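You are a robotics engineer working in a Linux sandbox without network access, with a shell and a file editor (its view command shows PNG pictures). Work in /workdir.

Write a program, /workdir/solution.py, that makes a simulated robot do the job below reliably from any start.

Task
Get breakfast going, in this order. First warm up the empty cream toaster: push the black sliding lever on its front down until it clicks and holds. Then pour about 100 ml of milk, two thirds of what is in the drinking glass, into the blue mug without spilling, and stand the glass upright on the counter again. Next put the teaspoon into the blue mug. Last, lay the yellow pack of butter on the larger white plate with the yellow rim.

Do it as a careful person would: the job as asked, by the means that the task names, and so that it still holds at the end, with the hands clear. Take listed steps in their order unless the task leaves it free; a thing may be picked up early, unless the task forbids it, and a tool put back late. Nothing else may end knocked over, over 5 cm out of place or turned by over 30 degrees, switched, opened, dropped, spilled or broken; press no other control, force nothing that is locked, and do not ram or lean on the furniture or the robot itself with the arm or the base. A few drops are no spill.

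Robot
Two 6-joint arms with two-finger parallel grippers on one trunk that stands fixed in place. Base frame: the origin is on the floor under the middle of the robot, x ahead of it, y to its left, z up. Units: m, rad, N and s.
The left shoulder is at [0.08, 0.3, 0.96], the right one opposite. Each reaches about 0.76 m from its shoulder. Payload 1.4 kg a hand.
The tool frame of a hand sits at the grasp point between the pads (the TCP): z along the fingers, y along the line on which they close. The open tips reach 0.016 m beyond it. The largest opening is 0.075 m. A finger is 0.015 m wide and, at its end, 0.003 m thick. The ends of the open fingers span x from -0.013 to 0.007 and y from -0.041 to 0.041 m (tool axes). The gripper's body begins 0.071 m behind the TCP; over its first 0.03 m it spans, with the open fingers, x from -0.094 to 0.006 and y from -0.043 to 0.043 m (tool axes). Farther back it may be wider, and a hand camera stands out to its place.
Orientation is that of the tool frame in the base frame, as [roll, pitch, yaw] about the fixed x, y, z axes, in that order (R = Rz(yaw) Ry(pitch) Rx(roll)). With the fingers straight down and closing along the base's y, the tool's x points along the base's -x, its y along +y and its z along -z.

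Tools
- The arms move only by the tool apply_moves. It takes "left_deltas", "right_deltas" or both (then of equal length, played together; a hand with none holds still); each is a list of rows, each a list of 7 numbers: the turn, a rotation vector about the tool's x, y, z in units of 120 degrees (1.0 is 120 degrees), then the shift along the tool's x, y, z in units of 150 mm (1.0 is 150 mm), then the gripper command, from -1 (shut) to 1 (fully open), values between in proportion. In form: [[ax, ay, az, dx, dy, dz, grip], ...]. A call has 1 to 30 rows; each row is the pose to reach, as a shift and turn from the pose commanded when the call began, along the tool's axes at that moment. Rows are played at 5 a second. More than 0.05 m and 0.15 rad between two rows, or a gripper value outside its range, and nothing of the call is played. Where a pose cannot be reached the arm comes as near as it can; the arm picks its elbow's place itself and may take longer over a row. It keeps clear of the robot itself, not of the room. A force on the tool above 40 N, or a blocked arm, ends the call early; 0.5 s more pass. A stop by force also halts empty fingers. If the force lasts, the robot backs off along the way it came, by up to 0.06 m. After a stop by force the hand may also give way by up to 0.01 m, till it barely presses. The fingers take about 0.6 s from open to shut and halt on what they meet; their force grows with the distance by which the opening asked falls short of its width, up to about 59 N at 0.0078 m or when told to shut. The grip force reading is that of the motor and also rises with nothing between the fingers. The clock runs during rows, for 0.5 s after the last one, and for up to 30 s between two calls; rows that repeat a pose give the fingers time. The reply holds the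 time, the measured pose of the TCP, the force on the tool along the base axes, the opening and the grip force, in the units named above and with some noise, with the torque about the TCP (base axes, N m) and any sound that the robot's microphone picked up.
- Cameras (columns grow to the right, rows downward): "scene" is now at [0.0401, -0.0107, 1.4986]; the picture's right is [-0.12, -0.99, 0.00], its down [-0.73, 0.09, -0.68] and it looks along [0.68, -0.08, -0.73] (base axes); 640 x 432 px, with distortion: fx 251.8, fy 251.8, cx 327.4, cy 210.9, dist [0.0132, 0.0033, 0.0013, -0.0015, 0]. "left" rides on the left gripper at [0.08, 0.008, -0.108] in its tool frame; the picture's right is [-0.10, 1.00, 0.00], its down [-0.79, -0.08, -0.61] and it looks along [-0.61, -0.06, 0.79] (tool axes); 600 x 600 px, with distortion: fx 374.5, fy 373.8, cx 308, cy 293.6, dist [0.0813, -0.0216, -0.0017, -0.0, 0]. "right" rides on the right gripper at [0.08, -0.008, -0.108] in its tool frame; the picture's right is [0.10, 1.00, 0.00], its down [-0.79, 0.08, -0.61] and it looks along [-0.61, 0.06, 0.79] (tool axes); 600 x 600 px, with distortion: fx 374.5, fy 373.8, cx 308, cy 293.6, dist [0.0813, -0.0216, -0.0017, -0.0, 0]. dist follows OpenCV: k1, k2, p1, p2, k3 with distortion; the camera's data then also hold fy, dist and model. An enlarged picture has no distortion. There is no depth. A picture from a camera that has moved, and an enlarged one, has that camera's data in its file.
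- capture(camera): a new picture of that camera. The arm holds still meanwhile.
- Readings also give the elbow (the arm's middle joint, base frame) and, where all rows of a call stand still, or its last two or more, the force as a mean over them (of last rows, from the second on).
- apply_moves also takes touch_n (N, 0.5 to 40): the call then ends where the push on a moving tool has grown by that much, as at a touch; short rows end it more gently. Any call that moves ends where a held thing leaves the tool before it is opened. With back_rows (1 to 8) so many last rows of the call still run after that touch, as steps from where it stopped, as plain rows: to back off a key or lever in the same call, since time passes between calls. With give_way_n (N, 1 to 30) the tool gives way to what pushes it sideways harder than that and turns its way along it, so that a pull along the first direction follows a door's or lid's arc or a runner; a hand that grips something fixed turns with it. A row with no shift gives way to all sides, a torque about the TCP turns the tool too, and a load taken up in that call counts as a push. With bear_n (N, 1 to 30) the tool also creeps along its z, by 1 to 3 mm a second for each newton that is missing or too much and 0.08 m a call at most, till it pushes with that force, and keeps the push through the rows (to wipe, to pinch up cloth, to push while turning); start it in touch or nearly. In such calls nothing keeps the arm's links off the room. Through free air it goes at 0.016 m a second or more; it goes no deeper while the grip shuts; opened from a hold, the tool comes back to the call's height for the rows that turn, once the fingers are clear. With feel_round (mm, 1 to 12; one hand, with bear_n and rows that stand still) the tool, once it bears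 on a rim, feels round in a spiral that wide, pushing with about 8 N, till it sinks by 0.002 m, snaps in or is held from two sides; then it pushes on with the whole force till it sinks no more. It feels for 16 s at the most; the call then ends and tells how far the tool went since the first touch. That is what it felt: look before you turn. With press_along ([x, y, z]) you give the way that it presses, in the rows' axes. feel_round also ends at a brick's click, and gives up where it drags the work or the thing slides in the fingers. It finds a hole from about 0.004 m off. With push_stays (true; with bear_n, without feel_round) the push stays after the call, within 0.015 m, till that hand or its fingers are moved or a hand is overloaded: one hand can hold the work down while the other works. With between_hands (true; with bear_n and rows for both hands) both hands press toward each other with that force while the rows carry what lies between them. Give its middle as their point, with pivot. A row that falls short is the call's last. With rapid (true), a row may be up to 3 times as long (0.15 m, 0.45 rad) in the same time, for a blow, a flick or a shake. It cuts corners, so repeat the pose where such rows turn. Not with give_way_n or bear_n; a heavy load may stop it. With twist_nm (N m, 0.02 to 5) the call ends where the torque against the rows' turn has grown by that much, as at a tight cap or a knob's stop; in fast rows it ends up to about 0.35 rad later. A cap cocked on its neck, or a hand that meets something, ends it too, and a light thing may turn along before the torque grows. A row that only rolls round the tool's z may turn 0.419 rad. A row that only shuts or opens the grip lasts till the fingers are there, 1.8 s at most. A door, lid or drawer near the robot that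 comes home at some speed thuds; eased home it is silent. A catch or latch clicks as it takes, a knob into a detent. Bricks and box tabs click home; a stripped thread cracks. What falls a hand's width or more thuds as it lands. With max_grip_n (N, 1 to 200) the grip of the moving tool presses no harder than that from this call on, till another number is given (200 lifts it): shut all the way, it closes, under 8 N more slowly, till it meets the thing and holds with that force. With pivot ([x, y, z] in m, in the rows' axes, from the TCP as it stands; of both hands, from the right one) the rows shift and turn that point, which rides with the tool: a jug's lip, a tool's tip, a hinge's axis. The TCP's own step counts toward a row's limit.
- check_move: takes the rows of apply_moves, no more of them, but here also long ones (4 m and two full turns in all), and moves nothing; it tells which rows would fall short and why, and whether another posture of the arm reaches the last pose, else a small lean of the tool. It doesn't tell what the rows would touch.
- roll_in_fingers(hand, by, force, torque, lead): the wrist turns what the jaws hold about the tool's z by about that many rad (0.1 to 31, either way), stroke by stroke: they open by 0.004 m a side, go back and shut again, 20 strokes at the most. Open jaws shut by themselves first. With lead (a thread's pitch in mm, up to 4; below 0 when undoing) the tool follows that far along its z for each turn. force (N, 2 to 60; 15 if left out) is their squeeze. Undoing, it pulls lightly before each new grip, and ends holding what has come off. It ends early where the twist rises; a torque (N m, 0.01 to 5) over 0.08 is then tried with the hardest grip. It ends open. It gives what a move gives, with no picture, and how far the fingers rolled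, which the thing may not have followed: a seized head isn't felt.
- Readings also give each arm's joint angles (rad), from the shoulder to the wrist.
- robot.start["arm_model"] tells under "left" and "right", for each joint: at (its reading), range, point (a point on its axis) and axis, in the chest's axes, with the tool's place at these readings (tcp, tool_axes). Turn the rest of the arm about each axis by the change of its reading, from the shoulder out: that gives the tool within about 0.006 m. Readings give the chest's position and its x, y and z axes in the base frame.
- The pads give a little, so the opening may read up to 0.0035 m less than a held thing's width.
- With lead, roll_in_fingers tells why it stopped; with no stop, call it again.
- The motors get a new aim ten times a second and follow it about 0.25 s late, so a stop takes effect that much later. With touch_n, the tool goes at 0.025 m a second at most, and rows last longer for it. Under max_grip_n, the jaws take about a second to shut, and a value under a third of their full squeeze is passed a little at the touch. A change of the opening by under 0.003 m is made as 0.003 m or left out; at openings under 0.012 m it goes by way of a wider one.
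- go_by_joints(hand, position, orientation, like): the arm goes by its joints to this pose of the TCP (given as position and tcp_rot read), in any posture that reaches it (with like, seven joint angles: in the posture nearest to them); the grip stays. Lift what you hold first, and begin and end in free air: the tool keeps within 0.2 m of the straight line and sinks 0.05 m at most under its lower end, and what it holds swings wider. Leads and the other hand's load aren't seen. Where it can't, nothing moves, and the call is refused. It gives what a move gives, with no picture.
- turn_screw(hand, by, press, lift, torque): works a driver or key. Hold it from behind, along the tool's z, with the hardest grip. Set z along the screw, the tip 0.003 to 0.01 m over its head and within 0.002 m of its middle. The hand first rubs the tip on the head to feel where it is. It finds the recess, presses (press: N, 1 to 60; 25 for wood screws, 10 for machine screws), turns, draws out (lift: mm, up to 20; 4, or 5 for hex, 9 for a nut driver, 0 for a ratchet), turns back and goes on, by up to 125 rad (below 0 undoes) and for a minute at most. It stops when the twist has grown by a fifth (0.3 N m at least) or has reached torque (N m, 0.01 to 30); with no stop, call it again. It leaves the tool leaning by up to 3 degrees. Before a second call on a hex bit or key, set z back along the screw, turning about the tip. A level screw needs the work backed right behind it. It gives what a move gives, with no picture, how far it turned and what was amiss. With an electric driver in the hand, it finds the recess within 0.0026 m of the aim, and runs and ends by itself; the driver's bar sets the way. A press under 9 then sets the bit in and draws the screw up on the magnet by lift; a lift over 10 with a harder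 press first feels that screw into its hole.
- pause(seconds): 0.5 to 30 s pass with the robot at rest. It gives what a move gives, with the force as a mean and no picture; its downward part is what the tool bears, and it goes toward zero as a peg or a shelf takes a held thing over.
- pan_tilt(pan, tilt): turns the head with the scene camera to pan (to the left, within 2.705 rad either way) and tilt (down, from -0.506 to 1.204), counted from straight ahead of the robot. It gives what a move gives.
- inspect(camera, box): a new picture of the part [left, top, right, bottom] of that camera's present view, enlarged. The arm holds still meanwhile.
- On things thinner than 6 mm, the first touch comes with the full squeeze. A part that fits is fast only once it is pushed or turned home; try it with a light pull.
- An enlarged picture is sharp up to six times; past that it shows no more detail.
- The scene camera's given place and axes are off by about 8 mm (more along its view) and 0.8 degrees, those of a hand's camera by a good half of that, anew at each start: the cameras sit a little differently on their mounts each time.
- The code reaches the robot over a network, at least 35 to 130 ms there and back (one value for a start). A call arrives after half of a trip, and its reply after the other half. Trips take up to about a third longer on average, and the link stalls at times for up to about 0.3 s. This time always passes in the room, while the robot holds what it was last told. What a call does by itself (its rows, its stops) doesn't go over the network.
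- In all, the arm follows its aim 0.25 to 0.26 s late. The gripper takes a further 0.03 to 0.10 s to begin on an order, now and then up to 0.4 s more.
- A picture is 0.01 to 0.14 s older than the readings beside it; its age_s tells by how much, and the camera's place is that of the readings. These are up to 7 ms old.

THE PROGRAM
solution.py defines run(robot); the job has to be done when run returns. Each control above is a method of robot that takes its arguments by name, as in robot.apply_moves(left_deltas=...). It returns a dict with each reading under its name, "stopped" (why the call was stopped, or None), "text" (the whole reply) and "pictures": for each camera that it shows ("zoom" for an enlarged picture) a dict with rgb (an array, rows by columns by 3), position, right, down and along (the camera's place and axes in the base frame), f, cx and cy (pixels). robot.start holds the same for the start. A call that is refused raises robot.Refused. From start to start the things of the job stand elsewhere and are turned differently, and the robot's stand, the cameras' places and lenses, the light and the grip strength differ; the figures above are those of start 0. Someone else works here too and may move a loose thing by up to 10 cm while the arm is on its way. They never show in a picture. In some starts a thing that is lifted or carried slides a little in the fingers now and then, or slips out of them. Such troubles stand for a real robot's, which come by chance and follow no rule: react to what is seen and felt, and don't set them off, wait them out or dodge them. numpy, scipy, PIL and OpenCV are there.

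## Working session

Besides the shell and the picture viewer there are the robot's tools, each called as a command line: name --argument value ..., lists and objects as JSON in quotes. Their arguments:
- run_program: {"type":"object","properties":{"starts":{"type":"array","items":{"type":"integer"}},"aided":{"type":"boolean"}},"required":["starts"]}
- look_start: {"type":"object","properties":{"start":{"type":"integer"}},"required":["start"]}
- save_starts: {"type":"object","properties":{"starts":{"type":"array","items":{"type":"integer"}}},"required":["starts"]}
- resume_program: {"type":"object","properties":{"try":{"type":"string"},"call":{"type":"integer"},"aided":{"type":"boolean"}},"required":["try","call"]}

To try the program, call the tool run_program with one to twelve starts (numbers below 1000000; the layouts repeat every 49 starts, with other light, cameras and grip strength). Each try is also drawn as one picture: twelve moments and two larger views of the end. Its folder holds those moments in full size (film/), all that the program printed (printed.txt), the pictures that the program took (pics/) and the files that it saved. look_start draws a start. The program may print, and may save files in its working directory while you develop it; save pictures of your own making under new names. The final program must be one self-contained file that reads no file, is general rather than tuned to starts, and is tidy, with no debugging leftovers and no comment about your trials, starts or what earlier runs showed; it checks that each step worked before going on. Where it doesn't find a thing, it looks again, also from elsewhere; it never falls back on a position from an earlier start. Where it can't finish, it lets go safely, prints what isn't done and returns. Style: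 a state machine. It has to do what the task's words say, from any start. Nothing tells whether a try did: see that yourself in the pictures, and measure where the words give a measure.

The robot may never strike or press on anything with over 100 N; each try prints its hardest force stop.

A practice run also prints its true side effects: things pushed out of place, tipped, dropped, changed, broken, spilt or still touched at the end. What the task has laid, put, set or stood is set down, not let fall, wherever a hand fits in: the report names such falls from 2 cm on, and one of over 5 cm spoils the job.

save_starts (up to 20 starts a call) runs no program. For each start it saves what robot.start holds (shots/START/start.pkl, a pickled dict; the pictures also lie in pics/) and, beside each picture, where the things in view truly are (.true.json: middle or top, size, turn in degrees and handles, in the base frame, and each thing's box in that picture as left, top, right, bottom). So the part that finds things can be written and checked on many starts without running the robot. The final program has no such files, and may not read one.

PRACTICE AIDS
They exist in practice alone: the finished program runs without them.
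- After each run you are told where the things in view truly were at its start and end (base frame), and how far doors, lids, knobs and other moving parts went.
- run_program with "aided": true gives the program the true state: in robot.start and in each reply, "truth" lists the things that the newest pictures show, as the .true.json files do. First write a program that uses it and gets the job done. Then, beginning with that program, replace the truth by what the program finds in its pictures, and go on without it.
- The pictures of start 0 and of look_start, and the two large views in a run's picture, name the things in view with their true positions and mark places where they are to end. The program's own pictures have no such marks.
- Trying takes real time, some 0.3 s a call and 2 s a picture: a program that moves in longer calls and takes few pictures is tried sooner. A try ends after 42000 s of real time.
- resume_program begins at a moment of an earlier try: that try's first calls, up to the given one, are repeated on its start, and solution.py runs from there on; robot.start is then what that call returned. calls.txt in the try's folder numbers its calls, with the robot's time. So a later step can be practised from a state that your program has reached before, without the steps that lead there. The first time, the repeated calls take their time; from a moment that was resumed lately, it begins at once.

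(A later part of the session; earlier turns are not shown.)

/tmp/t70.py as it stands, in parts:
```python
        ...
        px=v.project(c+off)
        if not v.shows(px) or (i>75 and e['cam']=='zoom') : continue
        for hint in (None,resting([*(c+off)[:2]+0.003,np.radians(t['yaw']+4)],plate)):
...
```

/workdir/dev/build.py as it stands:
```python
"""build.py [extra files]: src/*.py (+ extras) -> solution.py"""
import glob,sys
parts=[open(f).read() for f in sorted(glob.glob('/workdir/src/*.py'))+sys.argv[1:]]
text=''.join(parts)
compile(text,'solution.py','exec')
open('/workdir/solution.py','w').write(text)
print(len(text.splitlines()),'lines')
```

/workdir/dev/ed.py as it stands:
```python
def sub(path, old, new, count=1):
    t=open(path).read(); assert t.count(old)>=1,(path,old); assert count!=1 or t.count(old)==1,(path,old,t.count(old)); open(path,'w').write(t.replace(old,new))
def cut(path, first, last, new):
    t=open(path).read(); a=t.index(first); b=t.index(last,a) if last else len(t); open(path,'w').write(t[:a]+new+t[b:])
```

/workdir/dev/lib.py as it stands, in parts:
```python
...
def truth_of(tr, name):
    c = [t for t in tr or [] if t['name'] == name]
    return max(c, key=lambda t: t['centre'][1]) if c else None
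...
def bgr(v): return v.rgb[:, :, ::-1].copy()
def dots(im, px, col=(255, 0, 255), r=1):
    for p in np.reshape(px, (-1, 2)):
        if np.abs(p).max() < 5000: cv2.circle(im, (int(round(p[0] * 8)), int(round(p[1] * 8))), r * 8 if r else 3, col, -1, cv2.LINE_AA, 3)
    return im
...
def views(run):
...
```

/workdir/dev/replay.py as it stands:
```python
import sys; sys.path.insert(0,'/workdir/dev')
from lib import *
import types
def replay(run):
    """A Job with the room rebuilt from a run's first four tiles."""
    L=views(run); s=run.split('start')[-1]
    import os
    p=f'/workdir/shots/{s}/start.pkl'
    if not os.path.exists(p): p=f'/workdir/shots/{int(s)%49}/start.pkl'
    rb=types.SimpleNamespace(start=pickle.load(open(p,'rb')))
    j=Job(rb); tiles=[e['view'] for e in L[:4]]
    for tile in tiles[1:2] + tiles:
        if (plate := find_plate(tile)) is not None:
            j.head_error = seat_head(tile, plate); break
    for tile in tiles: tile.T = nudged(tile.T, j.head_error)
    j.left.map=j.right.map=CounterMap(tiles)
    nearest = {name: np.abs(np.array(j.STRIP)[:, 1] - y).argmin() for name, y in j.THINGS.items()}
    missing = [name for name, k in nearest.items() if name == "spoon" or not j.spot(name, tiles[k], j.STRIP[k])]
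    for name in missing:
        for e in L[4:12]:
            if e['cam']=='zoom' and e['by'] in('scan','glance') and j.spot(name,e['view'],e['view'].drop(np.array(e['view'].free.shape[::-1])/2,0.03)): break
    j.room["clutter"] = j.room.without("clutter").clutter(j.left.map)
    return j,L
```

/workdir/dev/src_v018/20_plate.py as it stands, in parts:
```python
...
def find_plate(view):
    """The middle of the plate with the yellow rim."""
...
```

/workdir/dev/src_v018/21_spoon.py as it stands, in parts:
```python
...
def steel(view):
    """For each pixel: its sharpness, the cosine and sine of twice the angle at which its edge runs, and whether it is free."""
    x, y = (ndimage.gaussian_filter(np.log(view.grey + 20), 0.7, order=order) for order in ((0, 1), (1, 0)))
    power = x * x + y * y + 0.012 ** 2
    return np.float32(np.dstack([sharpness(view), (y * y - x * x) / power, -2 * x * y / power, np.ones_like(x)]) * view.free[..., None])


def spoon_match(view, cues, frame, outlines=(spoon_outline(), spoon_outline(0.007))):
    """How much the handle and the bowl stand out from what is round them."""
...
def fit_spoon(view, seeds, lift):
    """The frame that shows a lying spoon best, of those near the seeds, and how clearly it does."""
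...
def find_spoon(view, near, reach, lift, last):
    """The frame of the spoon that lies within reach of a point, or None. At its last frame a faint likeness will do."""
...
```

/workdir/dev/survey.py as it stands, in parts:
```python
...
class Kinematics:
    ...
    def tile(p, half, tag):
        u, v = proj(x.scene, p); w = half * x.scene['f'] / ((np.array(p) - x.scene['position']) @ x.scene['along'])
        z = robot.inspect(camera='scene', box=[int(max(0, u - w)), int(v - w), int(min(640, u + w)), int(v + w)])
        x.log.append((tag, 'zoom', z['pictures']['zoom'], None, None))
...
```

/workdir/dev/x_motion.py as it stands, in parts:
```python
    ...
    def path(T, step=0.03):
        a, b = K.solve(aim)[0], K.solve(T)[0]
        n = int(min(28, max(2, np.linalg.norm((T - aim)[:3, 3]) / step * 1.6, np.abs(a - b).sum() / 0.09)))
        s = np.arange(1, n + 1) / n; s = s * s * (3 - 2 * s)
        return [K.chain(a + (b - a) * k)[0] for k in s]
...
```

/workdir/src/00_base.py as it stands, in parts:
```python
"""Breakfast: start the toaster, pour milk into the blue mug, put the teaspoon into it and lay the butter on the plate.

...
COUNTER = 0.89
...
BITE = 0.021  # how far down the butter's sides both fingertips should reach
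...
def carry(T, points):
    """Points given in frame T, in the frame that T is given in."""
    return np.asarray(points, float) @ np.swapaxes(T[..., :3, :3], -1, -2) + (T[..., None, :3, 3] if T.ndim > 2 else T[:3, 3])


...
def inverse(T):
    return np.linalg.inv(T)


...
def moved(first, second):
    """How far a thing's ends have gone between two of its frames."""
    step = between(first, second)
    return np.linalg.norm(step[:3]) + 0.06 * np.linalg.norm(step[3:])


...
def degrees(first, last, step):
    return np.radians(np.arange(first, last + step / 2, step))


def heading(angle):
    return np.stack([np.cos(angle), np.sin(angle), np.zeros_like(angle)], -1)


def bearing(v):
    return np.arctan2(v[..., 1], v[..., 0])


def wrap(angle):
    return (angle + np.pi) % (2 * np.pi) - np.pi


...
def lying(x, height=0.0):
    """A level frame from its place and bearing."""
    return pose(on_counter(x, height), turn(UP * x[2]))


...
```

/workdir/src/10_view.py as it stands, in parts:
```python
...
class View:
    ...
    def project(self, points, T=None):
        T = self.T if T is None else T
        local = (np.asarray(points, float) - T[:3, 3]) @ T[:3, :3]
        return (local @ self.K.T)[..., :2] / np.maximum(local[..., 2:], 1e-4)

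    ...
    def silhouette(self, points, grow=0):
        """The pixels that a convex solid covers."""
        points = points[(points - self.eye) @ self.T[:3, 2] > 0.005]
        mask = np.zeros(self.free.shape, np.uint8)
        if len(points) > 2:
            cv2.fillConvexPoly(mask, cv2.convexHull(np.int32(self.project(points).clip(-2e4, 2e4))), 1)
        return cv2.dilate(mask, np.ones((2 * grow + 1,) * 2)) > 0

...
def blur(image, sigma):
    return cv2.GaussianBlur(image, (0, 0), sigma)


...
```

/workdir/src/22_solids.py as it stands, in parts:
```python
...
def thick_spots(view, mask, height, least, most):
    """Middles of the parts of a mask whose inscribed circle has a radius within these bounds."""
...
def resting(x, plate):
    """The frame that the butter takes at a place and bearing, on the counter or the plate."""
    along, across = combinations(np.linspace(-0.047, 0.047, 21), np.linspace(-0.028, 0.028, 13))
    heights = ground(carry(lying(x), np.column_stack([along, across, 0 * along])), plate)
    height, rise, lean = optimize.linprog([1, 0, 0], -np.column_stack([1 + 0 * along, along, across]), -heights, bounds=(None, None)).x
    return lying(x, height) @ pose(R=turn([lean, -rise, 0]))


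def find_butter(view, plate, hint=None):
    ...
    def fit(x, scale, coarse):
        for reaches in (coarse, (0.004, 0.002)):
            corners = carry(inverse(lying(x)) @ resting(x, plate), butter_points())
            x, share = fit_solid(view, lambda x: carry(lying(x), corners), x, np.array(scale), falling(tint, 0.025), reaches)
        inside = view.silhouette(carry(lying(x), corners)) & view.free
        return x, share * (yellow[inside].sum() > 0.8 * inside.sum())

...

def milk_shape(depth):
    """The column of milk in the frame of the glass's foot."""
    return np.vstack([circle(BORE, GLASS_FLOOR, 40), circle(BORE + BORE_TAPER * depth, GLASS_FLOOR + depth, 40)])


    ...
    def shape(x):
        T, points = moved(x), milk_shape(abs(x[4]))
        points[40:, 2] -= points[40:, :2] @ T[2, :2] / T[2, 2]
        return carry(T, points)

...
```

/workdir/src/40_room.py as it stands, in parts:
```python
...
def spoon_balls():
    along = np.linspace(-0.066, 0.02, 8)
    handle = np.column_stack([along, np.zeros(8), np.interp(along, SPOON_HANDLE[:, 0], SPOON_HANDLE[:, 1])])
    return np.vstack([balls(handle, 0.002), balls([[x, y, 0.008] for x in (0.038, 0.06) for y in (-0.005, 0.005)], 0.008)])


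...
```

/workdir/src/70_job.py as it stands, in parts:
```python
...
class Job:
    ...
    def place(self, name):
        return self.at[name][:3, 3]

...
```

```bash
cd /workdir; sed -i "s/'!'\*bad/'!'*int(bad)/" /tmp/t70.py; python3 /tmp/t70.py 018_start14 018_start24 018_start4 018_start19 018_start56 018_start3 018_start15 018_start55
```

```text
018_start14 29z:-1,-1,0/-1,-1,0 30z:-1,-2,1/-1,-2,1 37z:-1,-1,0/-1,-1,0 38z:-1,-2,1/-1,-2,1 44z:-1,-1,0/-1,-1,0 58z:-1,-1,0/-1,-1,0 59l:-0,-2,0/-0,-2,0 60l:-0,-2,0/-0,-2,0 61l:-/0,-3,1 62l:-/-0,-2,1 64z:-0,-1,1/-0,-1,1 65l:-0,-2,0/-0,-2,0 66l:0,-3,-0/0,-3,-0 67l:-/-0,-3,-0 68l:-/-1,-3,-1 70z:-1,2,0/-1,2,0 71z:-1,2,0/-1,2,0 72z:-1,2,0/-1,2,0 73z:-1,2,0/-1,2,0 74z:-1,2,0/-1,2,0 75z:-1,2,-0/-1,2,-0 86l:-2,1,0/-1,1,0 88l:-/- 91r:-1,-5,-1/-1,-5,-1 92r:23,14,84!/23,14,84! 110l:-2,1,0/-1,0,0 112l:-4,-1,-4/-3,0,-1 113l:-5,9,11!/-5,9,11! 132l:-/- 133l:-2,1,0/-1,1,0 154l:-/- 155l:-2,1,0/-2,0,0 176l:-/- 177l:-2,1,0/-2,1,0 198l:-/- 199l:-2,1,-0/-1,1,0 220l:-/- 221l:-2,1,-0/-1,1,0 242l:-/- 243l:-2,1,-0/-1,1,0 264l:-/- 265l:-2,1,0/-1,1,0 285l:-1,0,0/-1,0,0 286l:-/- 287l:-2,1,0/-2,0,0
018_start24 4z:-5,-1,0/-5,-1,0 29z:-5,-1,0/-5,-1,0 30z:-5,-1,0/-5,-1,0 43z:-5,-1,0/-5,-1,0 44l:-4,-2,1/-4,-2,1 45l:-5,-2,1/-5,-2,1 46l:-4,-2,-0/-4,-2,-0 47l:-/-4,-2,1 49z:-5,-1,1/-5,-1,1 50l:-4,-2,0/-5,-2,1 51l:-5,-2,1/-5,-2,1 52l:-4,-2,1/-4,-2,1 53l:-5,-1,2/-5,-1,2 55z:-5,-1,1/-4,-1,2 56l:-4,-2,1/-4,-2,1 57l:-4,-2,1/-4,-2,1 58l:-4,-2,1/-4,-2,1 59l:-5,-2,0/-5,-2,0 61z:-5,-1,1/-5,-1,1 62l:-4,-1,1/-4,-1,1 63l:-4,-2,1/-4,-2,1 64l:-3,-2,-1/-3,-2,-1 65l:-4,-2,-0/-4,-2,-0 68z:-3,-1,2/-3,-1,2 69l:-3,-2,1/-3,-2,1 70l:-4,-2,1/-4,-2,1 71l:-5,-2,2/-5,-2,2 72l:-/-5,-1,1 74z:-4,-1,2/-4,-1,2
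018_start4 4z:-5,-2,1/-5,-2,1 29z:-5,-2,1/-5,-2,1 30z:-5,-2,1/-5,-2,1 31l:-5,-2,1/-5,-2,1 32l:-5,-2,1/-5,-2,1 43z:-5,-2,1/-5,-2,1 44l:-6,-2,1/-6,-2,1 45l:-/-6,-3,-0 46l:-/-7,-1,2 47l:-/-6,4,9! 53z:-4,0,1/-4,0,1 54z:-4,0,0/-4,0,1
018_start19 4z:-3,-2,0/-3,-2,0 29z:-4,-2,0/-4,-2,0 30z:-4,-2,0/-4,-2,0 31l:-4,-1,-0/-4,-1,-0 32l:-1,-2,0/-1,-2,0 43z:-4,-2,0/-4,-2,0 44z:-4,-2,0/-4,-2,0 45z:-3,-2,0/-3,-2,0 47l:-4,-1,-0/-4,-1,-0 48l:-/-4,-1,0 49l:-/- 50l:-/- 59z:-4,-2,0/-4,-2,0 60z:-4,-2,0/-4,-2,0 61l:-4,-2,-0/-4,-2,-0 73z:-4,-2,0/-4,-2,0 74l:-4,-1,-1/-4,-1,-1 75l:-4,0,0/-4,0,0 76l:-/-5,0,0 77l:-/-2,4,7!
018_start56 4z:-7,-2,1/-7,-2,1 29z:-7,-2,1/-7,-2,1 43z:-7,-2,1/-7,-2,1 44l:-8,-2,1!/-8,-2,1! 45l:-11,0,7!/-8,-3,1! 46l:-/-7,-3,-0! 47l:-/-8,-3,0! 52z:-4,1,1/-4,1,1 53z:-4,1,1/-4,1,1
018_start3 4z:-/- 41z:-4,-1,0/-4,-1,0 55z:-4,-1,0/-4,-1,0 56l:-4,-1,2/-4,-1,2 57l:-5,-1,2/-5,-1,2 58l:-/-4,-2,0 59l:-/- 65z:-3,0,1/-3,0,1 66z:-3,0,1/-3,0,1
018_start15 4z:-2,-1,0/-2,-1,0 5z:-/- 6z:-2,-1,0/-2,-1,0 8z:-/- 18l:-1,-0,-0/-1,-0,-0 49z:-2,-1,0/-2,-1,0 50z:-2,-2,0/-2,-2,0 51l:-2,-1,0/-2,-1,0 52l:-/-2,-1,0 63z:-2,-1,0/-2,-1,0 64l:-2,-2,3/-2,-2,3 65l:-0,0,0/-0,0,0 66l:-/-1,1,-0 67l:-/-3,1,-1 72z:-4,-0,1/-4,-0,1 73z:-4,-0,1/-4,-0,1
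018_start55 4z:-5,-1,1/-5,-1,1 44z:-5,-1,1/-5,-1,1 45z:-5,-1,1/-5,-1,1 46l:-5,-1,1/-5,-1,0 47l:-5,-1,1/-5,-1,0 48l:-/- 49l:17,-15,90!/17,-15,90! 58z:-5,-1,1/-5,-1,1 59l:-5,1,1/-5,1,1 60l:-/-4,1,2 61l:-/-4,1,1 62l:-/-4,1,2 67z:-4,-0,1/-4,-0,1 68z:-3,-0,1/-3,-0,1
```

View /tmp/a.png

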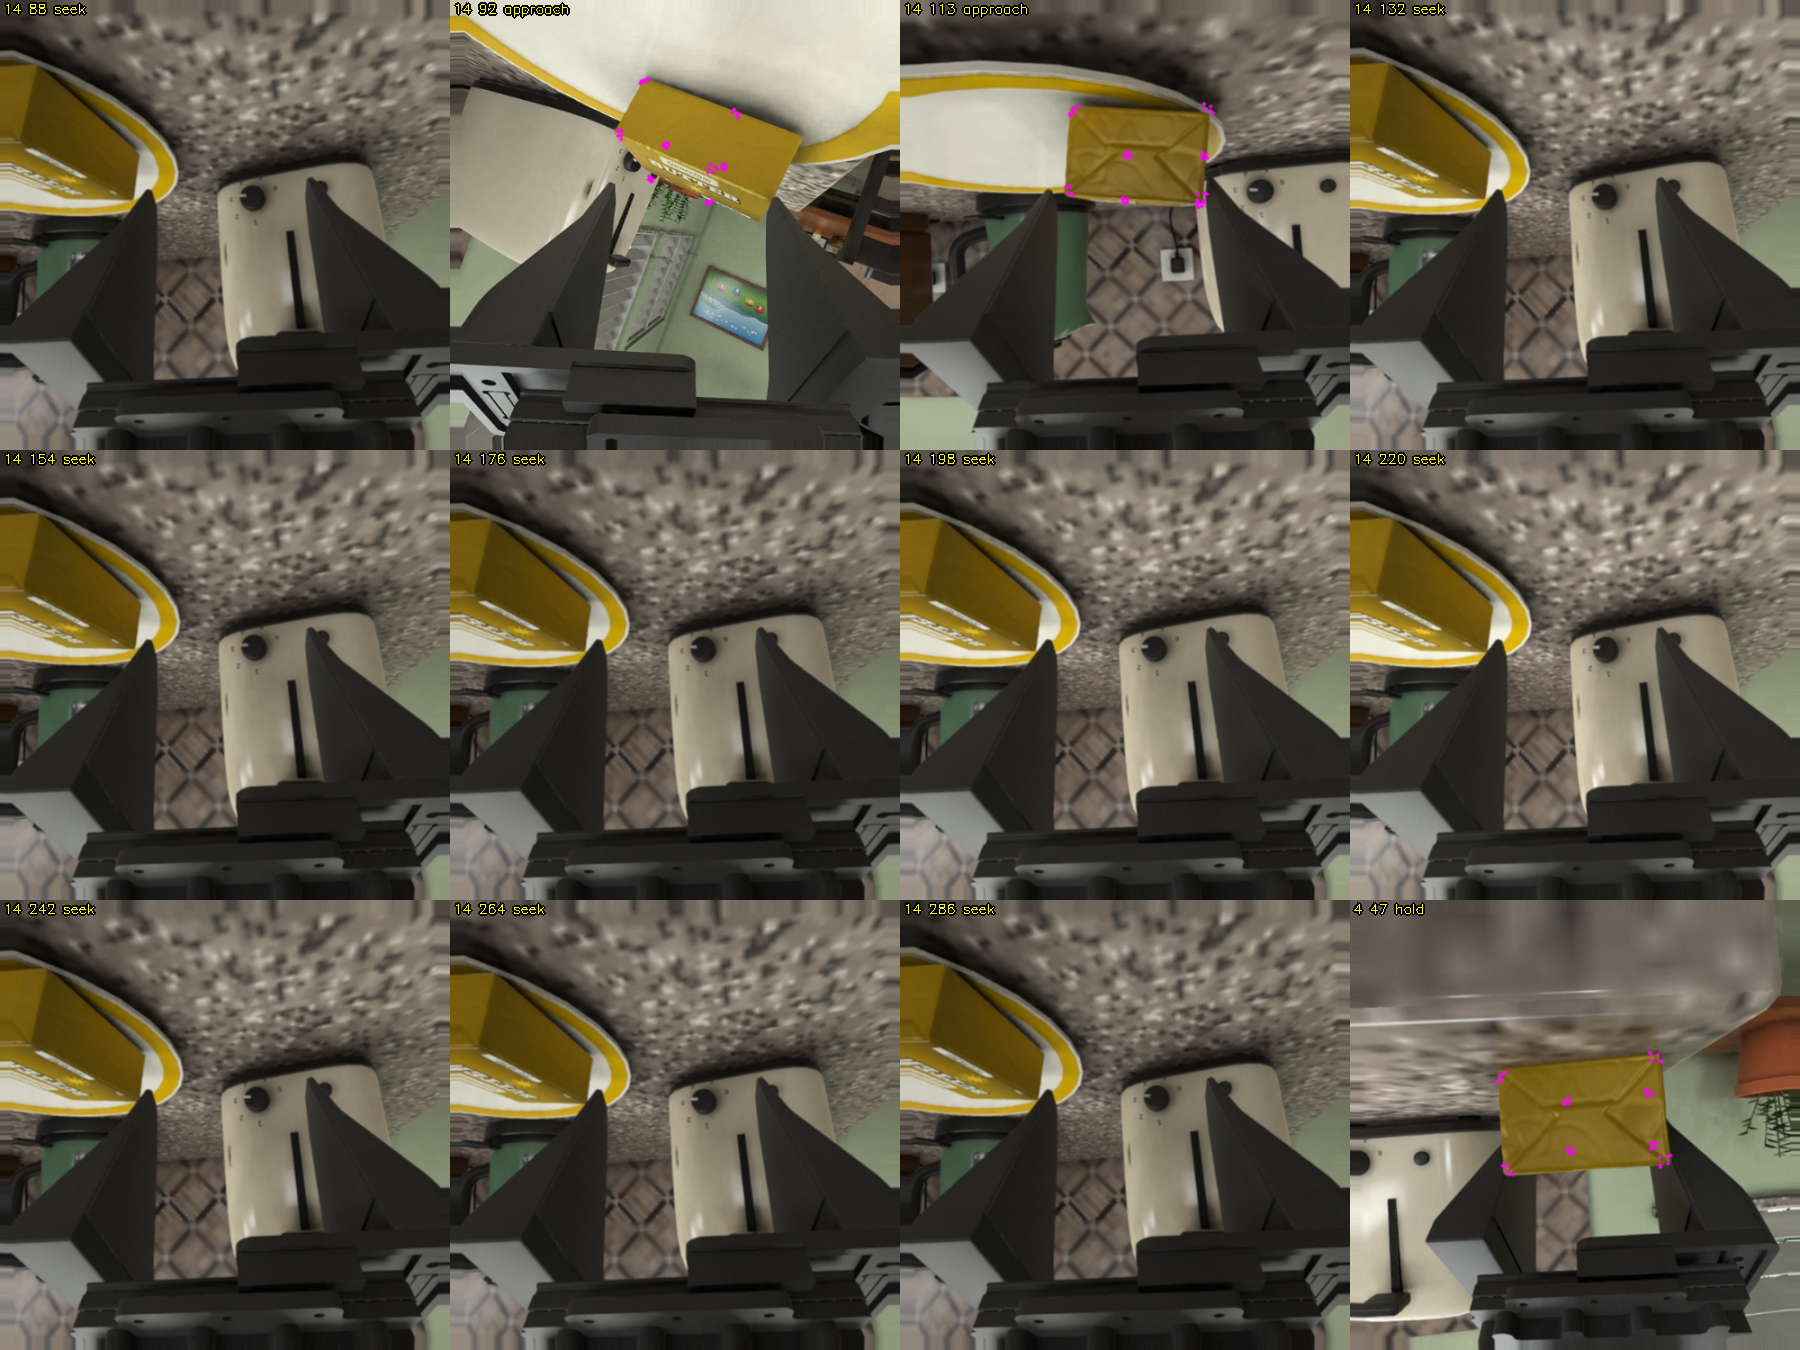

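```bash
cd /workdir; cat > /tmp/e6.py <<'E'
import sys; sys.path.insert(0,'dev')
from ed import *
S='src/22_solids.py'
cut(S,'''        inside = view.silhouette(carry(lying(x), corners)) & view.free
''','def milk_shape','''        inside, near, far = (view.silhouette(carry(lying(x), corners), grow) & view.free for grow in (0, 5, 12))
        return x, share * (yellow[inside].sum() > 0.8 * inside.sum() and yellow[far & ~near].sum() < 0.15 * (far & ~near).sum())

    best, top = None, 0.55
    if hint is not None:
        x, share = fit([*hint[:2, 3], bearing(hint[:3, 0])], (0.005, 0.005, 0.03), (0.008,))
        best, top = (x, share + 0.2) if share > 0.5 else (best, top)
    for spot in thick_spots(view, yellow, 0.025, 0.017, 0.06)[:3] if top < 0.9 else []:
        for yaw in degrees(0, 135, 45):
            x, share = fit([*spot, yaw], (0.02, 0.02, 0.5), (0.02, 0.016, 0.008))
            best, top = (x, share) if share > top else (best, top)
    return None if best is None else resting(best, plate)


''')
E
python3 /tmp/e6.py; sed -i "s/or (i>75 and e\['cam'\]=='zoom') /or (i>75 and e['cam']=='zoom') or i>115/" /tmp/t70.py;  python3 /tmp/t70.py 018_start14 018_start24 018_start4 018_start19 018_start56 018_start3 018_start15 018_start55 | sed 's/ [0-9]*z:-[0-9],-\?[0-9],-\?[0-9]\/-[0-9],-\?[0-9],-\?[0-9]//g'
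```

```text
018_start14 59l:-0,-2,0/-0,-2,0 60l:-0,-2,0/-0,-2,0 61l:-/0,-3,1 62l:-/-0,-2,1 65l:-0,-2,0/-0,-2,0 66l:0,-3,-0/0,-3,-0 67l:-/-0,-3,-0 68l:-/-1,-3,-1 86l:-2,1,0/-1,1,0 88l:-/- 91r:-1,-5,-1/-1,-5,-1 92r:-/1,-4,-1 110l:-2,1,0/-1,0,0 112l:-4,-1,-4/-3,0,-1 113l:-5,9,11!/-3,5,5!
018_start24 44l:-4,-2,1/-4,-2,1 45l:-5,-2,1/-5,-2,1 46l:-4,-2,-0/-4,-2,-0 47l:-/-4,-2,1 50l:-4,-2,0/-5,-2,1 51l:-5,-2,1/-5,-2,1 52l:-4,-2,1/-4,-2,1 53l:-5,-1,2/-5,-1,2 56l:-4,-2,1/-3,-2,1 57l:-4,-2,1/-4,-2,1 58l:-4,-2,1/-4,-2,1 59l:-5,-2,0/-5,-2,0 62l:-4,-1,1/-4,-1,1 63l:-4,-2,1/-4,-2,1 64l:-3,-2,-1/-3,-2,-1 65l:-4,-2,-0/-4,-2,-0 69l:-3,-2,1/-3,-2,1 70l:-4,-2,1/-4,-2,1 71l:-5,-2,2/-5,-2,2 72l:-/-5,-1,1
018_start4 31l:-5,-2,1/-5,-2,1 32l:-5,-2,1/-5,-2,1 44l:-6,-2,1/-6,-2,1 45l:-/-6,-3,0 46l:-/-7,-1,2 47l:-/-6,4,9!
018_start19 31l:-4,-1,-0/-4,-1,-0 32l:-1,-2,0/-1,-2,0 47l:-4,-1,-0/-4,-1,-0 48l:-/-4,-1,0 49l:-/- 50l:-/- 61l:-4,-2,-0/-4,-2,-0 74l:-4,-1,-1/-4,-1,-1 75l:-4,0,0/-4,0,0 76l:-/-5,0,0 77l:-/-2,4,7!
018_start56 44l:-8,-2,1!/-8,-2,1! 45l:-11,0,7!/-8,-3,1! 46l:-/-7,-3,0! 47l:-/-8,-3,0!
018_start3 4z:-/-5,1,4 56l:-4,-1,2/-4,-1,2 57l:-5,-1,2/-5,-1,2 58l:-/-4,-2,0 59l:-/-4,-2,0
018_start15 5z:-/-2,-2,3 8z:-/-2,-2,3 18l:-1,-0,-0/-1,-0,-0 51l:-2,-1,0/-2,-1,0 52l:-/-2,-1,0 64l:-2,-2,3/-2,-2,3 65l:-0,0,0/-0,0,0 66l:-/-1,1,-0 67l:-/-3,1,-1
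018_start55 46l:-5,-1,1/-5,-1,0 47l:-5,-1,1/-5,-1,0 48l:-/-6,-0,1 49l:17,-15,90!/-6,-1,-0 59l:-5,1,1/-5,1,1 60l:-/-4,1,2 61l:-/-4,1,1 62l:-/-4,1,2
```

```bash
cd /workdir; cat src/21_spoon.py; cat > /tmp/t71.py <<'E'
import sys; sys.path.insert(0,'/workdir/dev')
from replay import *
run=sys.argv[1]; j,L=replay(run); plate=j.place('plate'); off=plate-np.array([*truth_of(L[1]['truth'],'plate')['centre'][:2],COUNTER])
ims=[];names=[]
for i in eval(sys.argv[2]):
    e=L[i]; t=truth_of(e['truth'],'teaspoon'); v=e['view']; im=bgr(v)
    if t:
        c=np.array(t['centre'])+off; T=lying([*c[:2],np.radians(t['yaw'])])
        f=find_spoon(v,c,0.03,0.0,T)
        if f is not None:
            dots(im,v.project(carry(f,spoon_balls()[:,:3])),r=1)
        print(i,e['cam'],e['by'],e['located'],t['centre'],t['yaw'],None if f is None else (np.int32(1000*(f[:3,3]-T[:3,3])),np.degrees(wrap(bearing(f[:3,0])-np.radians(t['yaw']))).round()), 'tcp in spoon',np.int32(1000*carry(inverse(T),e['pose'][:3,3])) if 'pose' in e else '')
    ims.append(cv2.resize(im,(600,600 if e['cam']!='zoom' else 408))); names.append('%d %s'%(i,e['by']))
ims=[np.pad(i,((0,600-i.shape[0]),(0,0),(0,0))) for i in ims]
tile('/tmp/a.png',4,0.8,ims,names)
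E
python3 /tmp/t71.py 018_start14 "[31,32,33,34,35,39,40,41]"
```

```text
def spoon_outline(grow=0.0):
    """Short lines round the handle and round the bowl, in the spoon's frame: x toward the bowl, origin on the counter."""
    along = np.linspace(SPOON_HANDLE[0, 0], SPOON_HANDLE[-1, 0] - grow, 31)
    height, half = (np.interp(along, SPOON_HANDLE[:, 0], SPOON_HANDLE[:, k]) for k in (1, 2))
    left, right = (np.column_stack([along, side * (half + grow), height]) for side in (1, -1))
    bowl = circle(1, 0, 44)[np.arange(-20, 21)] * [SPOON_BOWL[3] + grow, SPOON_BOWL[2] + grow, 0] + [SPOON_BOWL[0], 0, SPOON_BOWL[1]]
    handle = np.concatenate([left[::-1], np.linspace(left[0], right[0], 5)[1:-1] - (grow, 0, 0), right])
    return [np.stack([line[:-1], line[1:]], 1) for line in (handle, bowl)]


def sharpness(view):
    """Polished steel shows much finer detail than the stone does."""
    grey = blur(view.grey, 0.6)
    detail = np.abs(grey - blur(grey, 1.3)) / (blur(grey, 12) + 10)
    printed = np.zeros(grey.shape, np.uint8)
    for part in blobs(blur(np.float32(view.tint("yellow") > 0.4), 4) > 0.45, 100):
        printed |= part & (part.sum() * view.pixel_size(view.drop(pixels_of(part).mean(0))) ** 2 > 0.0008)
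    return np.tanh(blur(detail, 0.8) / 0.05) * (cv2.dilate(printed, np.ones((9, 9))) == 0)


def steel(view):
    """For each pixel: its sharpness, the cosine and sine of twice the angle at which its edge runs, and whether it is free."""
    x, y = (ndimage.gaussian_filter(np.log(view.grey + 20), 0.7, order=order) for order in ((0, 1), (1, 0)))
    power = x * x + y * y + 0.012 ** 2
    return np.float32(np.dstack([sharpness(view), (y * y - x * x) / power, -2 * x * y / power, np.ones_like(x)]) * view.free[..., None])


def spoon_match(view, cues, frame, outlines=(spoon_outline(), spoon_outline(0.007))):
    """How much the handle and the bowl stand out from what is round them."""
    def level(lines, share):
        ends = view.project(carry(frame, lines))
        sharp, cosine, sine, free = sample(cues, ends.mean(1)).T
        twice = 2 * bearing(ends[:, 1] - ends[:, 0])
        return (sharp + share * (cosine * np.cos(twice) + sine * np.sin(twice))).sum() / max(free.sum(), 0.6 * len(lines)) / 2

    return np.array([level(on, 1.0) - level(off, 0.5) for on, off in zip(*outlines)])


def fit_spoon(view, seeds, lift):
    """The frame that shows a lying spoon best, of those near the seeds, and how clearly it does."""
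    sizes = (max(0.0015 / view.pixel_size(on_counter(seeds[0])), 1.5), 0.8)
    cues, found = [blur(steel(view), size) for size in sizes], []
    for x in seeds:
        for image, step in zip(cues, (0.003, 0.001)):
            x = simplex(lambda x: -np.sort(spoon_match(view, image, lying(x, lift))) @ (0.7, 0.3), x, (step, step, 15 * step)).x
        found.append((lying(x, lift), spoon_match(view, cues[-1], lying(x, lift)).min()))
    return max(found, key=lambda fit: fit[1])


def find_spoon(view, near, reach, lift, last):
    """The frame of the spoon that lies within reach of a point, or None. At its last frame a faint likeness will do."""
    grid, rim = Grid(np.array(near[:2]) - reach - 0.1, np.array(near[:2]) + reach + 0.1, 0.002), 50
    layer = grid.draw(view, blur(sharpness(view) * np.float32(view.free), 0.002 / view.pixel_size(near)), lift + 0.008)[0]
    size, (handle, bowl) = np.array(grid.shape) - 2 * rim, spoon_outline(-0.003)
    parts = np.array_split(handle[1:30:2, 0] * (1, 0, 1), 3) + np.array_split(bowl[::2, 0], 4)
    around, seeds = np.concatenate(spoon_outline(0.011))[::3, 0], []
    for yaw in degrees(0, 355, 5):
        def mean_at(points):
            seen = view.drop(view.project(carry(lying([*near[:2], yaw], lift), points)), lift + 0.008) - near
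            return np.mean([layer[i:i + size[0], j:j + size[1]] for i, j in np.int32(np.round(seen[:, :2] / grid.cell).clip(-rim, rim)) + rim], 0)

        values = np.array([mean_at(part) for part in parts])
        score = values.mean(0) + values.min(0) - 2 * mean_at(around)
        seeds.append((score.max(), *grid.place(np.array(np.unravel_index(score.argmax(), score.shape)) + rim)[:2], yaw))
    frame, likeness = fit_spoon(view, [seed[1:] for seed in sorted(seeds, reverse=True)[:8]], lift)
    return frame if likeness > (0.22 if last is not None and moved(last, frame) < 0.012 else 0.4) else None
31 left approach True [0.588, 0.274, 0.897] -55.0 (array([0, 0, 0], dtype=int32), np.float64(0.0)) tcp in spoon [-43 -26 124]
32 left approach True [0.588, 0.274, 0.897] -55.0 (array([ 0, -1,  0], dtype=int32), np.float64(0.0)) tcp in spoon [-25 -14  74]
33 left approach True [0.57, 0.215, 0.897] -57.0 None tcp in spoon [-42  42  23]
34 zoom glance None [0.57, 0.215, 0.897] -57.0 None tcp in spoon 
35 zoom spoon_is_in None [0.57, 0.215, 0.897] -57.0 None tcp in spoon 
39 left approach True [0.57, 0.215, 0.897] -57.0 (array([1, 0, 0], dtype=int32), np.float64(-0.0)) tcp in spoon [-43 -20 124]
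40 left approach True [0.57, 0.215, 0.897] -57.0 None tcp in spoon [-22  -7  72]
41 zoom glance None [0.57, 0.215, 0.897] -57.0 None tcp in spoon 
```

View /tmp/a.png

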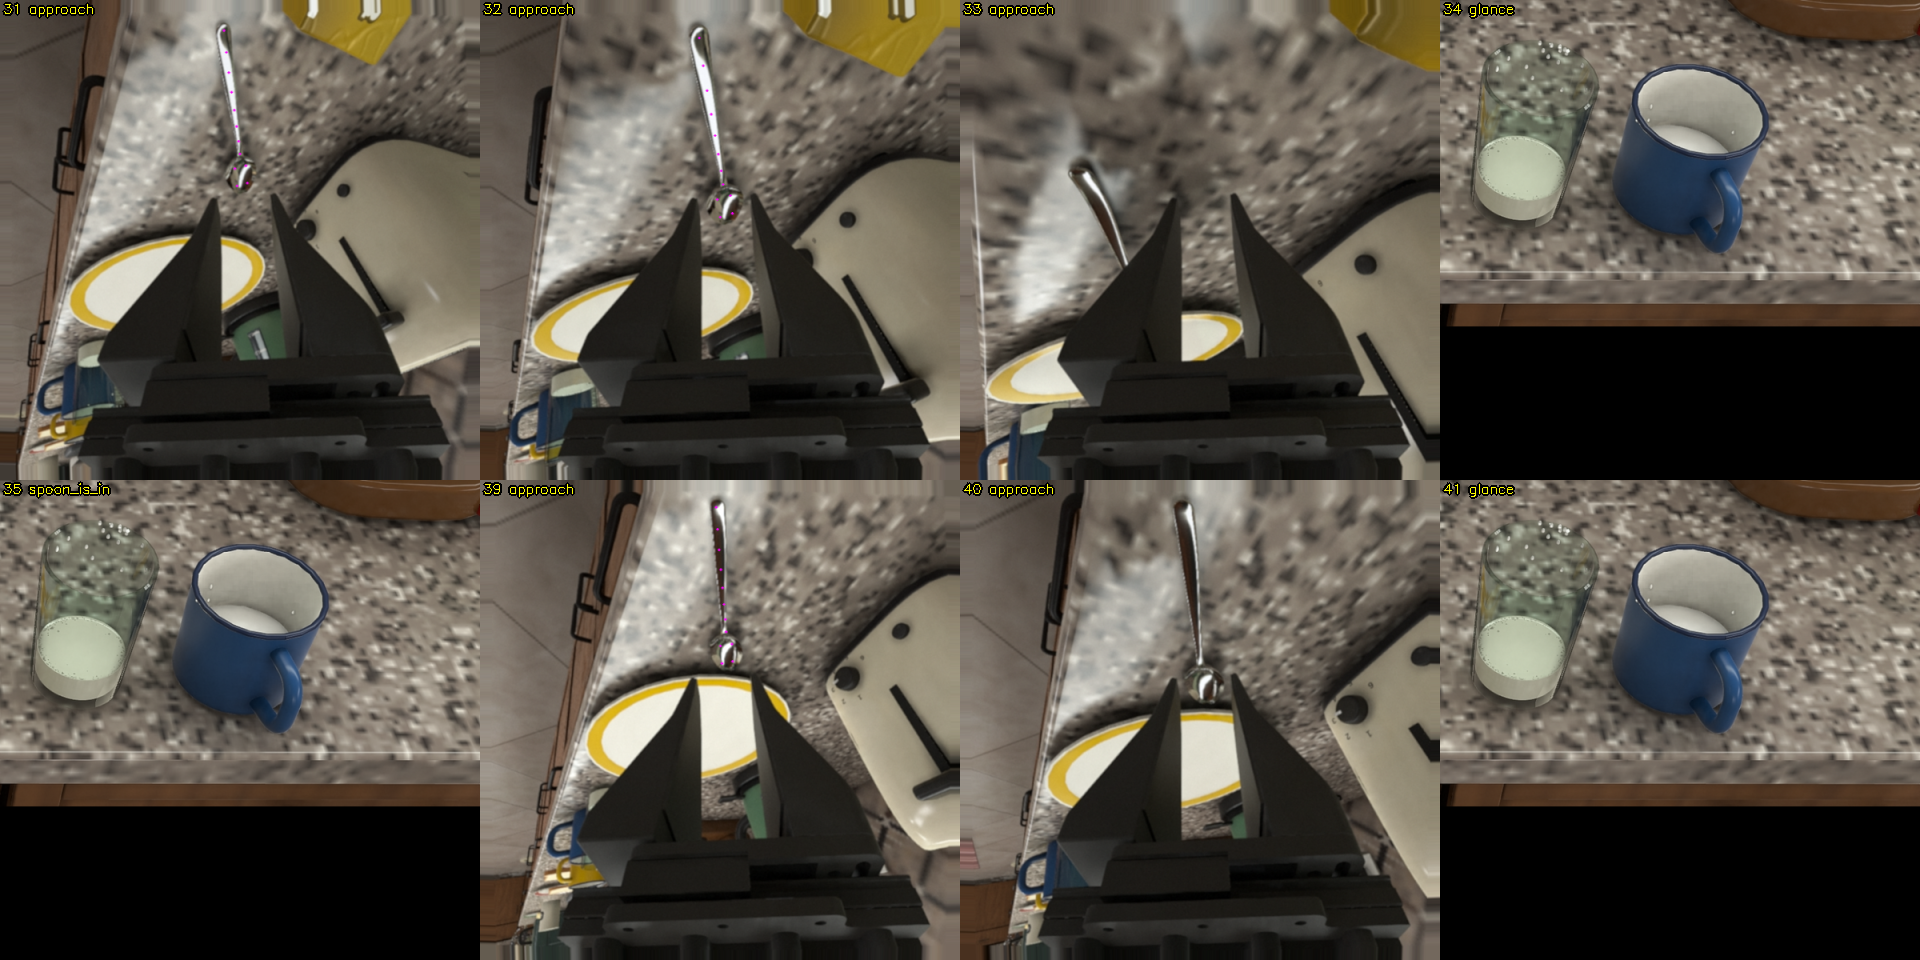

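```bash
cd /workdir; cat > /tmp/t72.py <<'E'
import sys; sys.path.insert(0,'/workdir/dev')
from replay import *
for run in sys.argv[1:]:
    L=views(run); tiles=[e['view'] for e in L[:4]]; o=[]
    for i,e in enumerate(L[:90]):
        t=truth_of(e['truth'],'teaspoon'); v=e['view']
        if e['cam']=='zoom' and e['by'] in('glance','scan') and i>=4 and t:
            p=find_plate(v); tp=truth_of(e['truth'],'plate')
            if p is not None and tp: off=p-np.array([*tp['centre'][:2],COUNTER])
        if t and e['by']=='approach' and e['opening']<0.03 and t['centre'][2]<0.91:
            c=np.array(t['centre'])+off; lift=0.007*(t['centre'][2]>0.901); x=[*c[:2],np.radians(t['yaw'])]
            f,s=fit_spoon(v,[x],lift); sc=spoon_match(v,blur(steel(v),0.8),f)
            # the best likeness of a place 2 cm aside
            side=0.02*heading(x[2]+np.pi/2); g=[spoon_match(v,blur(steel(v),0.8),fit_spoon(v,[[x[0]+k*side[0],x[1]+k*side[1],x[2]]],lift)[0]) for k in (-1.5,1.5)]
            o.append('%d: %.2f %.2f (%.0f; %.2f)'%(i,*sc,1000*moved(f,lying(x,lift)),max(a.mean() for a in g)))
    print(run,*o,flush=True)
E
python3 /tmp/t72.py 018_start14 018_start24 018_start4 018_start19 018_start56 018_start3 018_start15 018_start55
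```

```text
018_start14 31: 0.68 0.42 (1; 0.11) 32: 0.68 0.35 (2; 0.09) 33: 0.75 0.00 (4; 0.07) 39: 0.64 0.39 (2; 0.12) 40: 0.69 0.24 (3; 0.10) 46: 0.65 0.37 (2; 0.12) 47: 0.70 0.22 (4; 0.12) 48: 0.71 0.37 (6; 0.08)
018_start24 31: 0.65 0.47 (2; 0.14) 32: 0.69 0.47 (2; 0.12) 33: 0.69 0.45 (2; 0.05)
018_start4 31: 0.40 0.52 (3; 0.09) 32: 0.48 0.42 (4; 0.11) 33: 0.58 0.46 (2; 0.12)
018_start19 31: 0.70 0.34 (2; 0.09) 32: 0.73 0.32 (2; 0.15) 33: 0.64 0.28 (6; 0.11) 47: 0.59 0.33 (3; 0.15) 48: 0.59 0.31 (5; 0.13) 49: 0.52 0.23 (2; 0.05) 61: 0.67 0.48 (2; 0.11) 62: 0.68 0.45 (3; 0.11) 63: 0.81 0.45 (2; 0.06)
018_start56 31: 0.67 0.23 (3; 0.07) 32: 0.69 0.33 (4; 0.10) 33: 0.76 0.37 (3; 0.05)
018_start3 43: 0.61 0.40 (2; 0.09) 44: 0.68 0.39 (1; 0.07) 45: 0.69 0.29 (1; 0.07)
018_start15 51: 0.54 0.44 (1; 0.12) 52: 0.63 0.47 (1; 0.09) 53: 0.66 0.47 (2; 0.09)
018_start55 46: 0.41 0.50 (4; 0.04) 47: 0.49 0.46 (2; 0.09) 48: 0.57 0.51 (2; 0.09)
```

```bash
cd /workdir; cat > /tmp/e7.py <<'E'
import sys; sys.path.insert(0,'dev')
from ed import *
S='src/21_spoon.py'
sub(S,'''of those near the seeds, and how clearly it does."""''','''of those near the seeds, and how clearly it shows its handle and its bowl."""''')
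sub(S,'''spoon_match(view, cues[-1], lying(x, lift)).min()))
    return max(found, key=lambda fit: fit[1])''','''spoon_match(view, cues[-1], lying(x, lift))))
    return max(found, key=lambda fit: np.sort(fit[1]) @ (0.8, 0.2))''')
sub(S,'''    return frame if likeness > (0.22 if last is not None and moved(last, frame) < 0.012 else 0.4) else None''','''    return frame if likeness.min() > 0.4 or last is not None and moved(last, frame) < 0.012 and likeness.mean() > 0.25 else None''')
E
python3 /tmp/e7.py; cat > /tmp/t73.py <<'E'
import sys; sys.path.insert(0,'/workdir/dev')
from replay import *
G=find_spoon.__globals__; old=G['fit_spoon']; S=[]
def f2(*a):
    r=old(*a); S.append(r); return r
G['fit_spoon']=f2
for run in sys.argv[1:]:
    L=views(run); o=[]; off=None
    for i,e in enumerate(L[:90]):
        t=truth_of(e['truth'],'teaspoon'); v=e['view']
        if e['cam']=='zoom' and i>=4 and t and t['centre'][2]<0.91:
            p=find_plate(v); tp=truth_of(e['truth'],'plate')
            if p is not None and tp: off=p-np.array([*tp['centre'][:2],COUNTER])
            c=np.array(t['centre'])+(0 if off is None else off)
            px=v.project(c)
            if not (100<px[0]<540 and 80<px[1]<350) or e['by'] not in('scan','glance'): continue
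            lift=0.007*(t['centre'][2]>0.901); T=lying([*c[:2],np.radians(t['yaw'])],lift)
            r=find_spoon(v,c,0.12,lift,None)
            o.append('%d: %.2f %.2f (%.0f)'%(i,*S[-1][1],1000*moved(S[-1][0],T)))
    print(run,*o,flush=True)
E
python3 /tmp/t73.py 018_start14 018_start24 018_start4 018_start19 018_start56 018_start3 018_start15 018_start55
```

```text
018_start14 4: 0.59 0.55 (10) 30: 0.61 0.53 (2) 38: 0.56 0.56 (3) 45: 0.55 0.55 (3)
018_start24 4: 0.62 0.52 (2) 30: 0.62 0.54 (2)
018_start4 4: 0.58 0.58 (10) 30: 0.61 0.55 (3)
018_start19 4: 0.63 0.46 (6) 29: 0.65 0.45 (2) 30: 0.62 0.46 (3) 43: 0.75 0.40 (5) 44: 0.68 0.35 (3) 45: 0.71 0.37 (5) 59: 0.69 0.58 (3) 60: 0.70 0.58 (2)
018_start56 30: 0.68 0.51 (4)
018_start3 4: 0.58 0.57 (10) 42: 0.58 0.55 (1)
018_start15 4: 0.44 0.35 (11) 7: 0.62 0.45 (1) 50: 0.63 0.47 (3)
018_start55 4: 0.53 0.54 (18) 44: 0.56 0.54 (4) 45: 0.59 0.56 (1)
```

```bash
cd /workdir; python3 dev/build.py dev/x_rec.py; python3 dev/undefined.py; cp -r src dev/src_v021
```

```text
2073 lines
undefined []
unused []
attrs? {'items'}
2009 lines, longest 157
```

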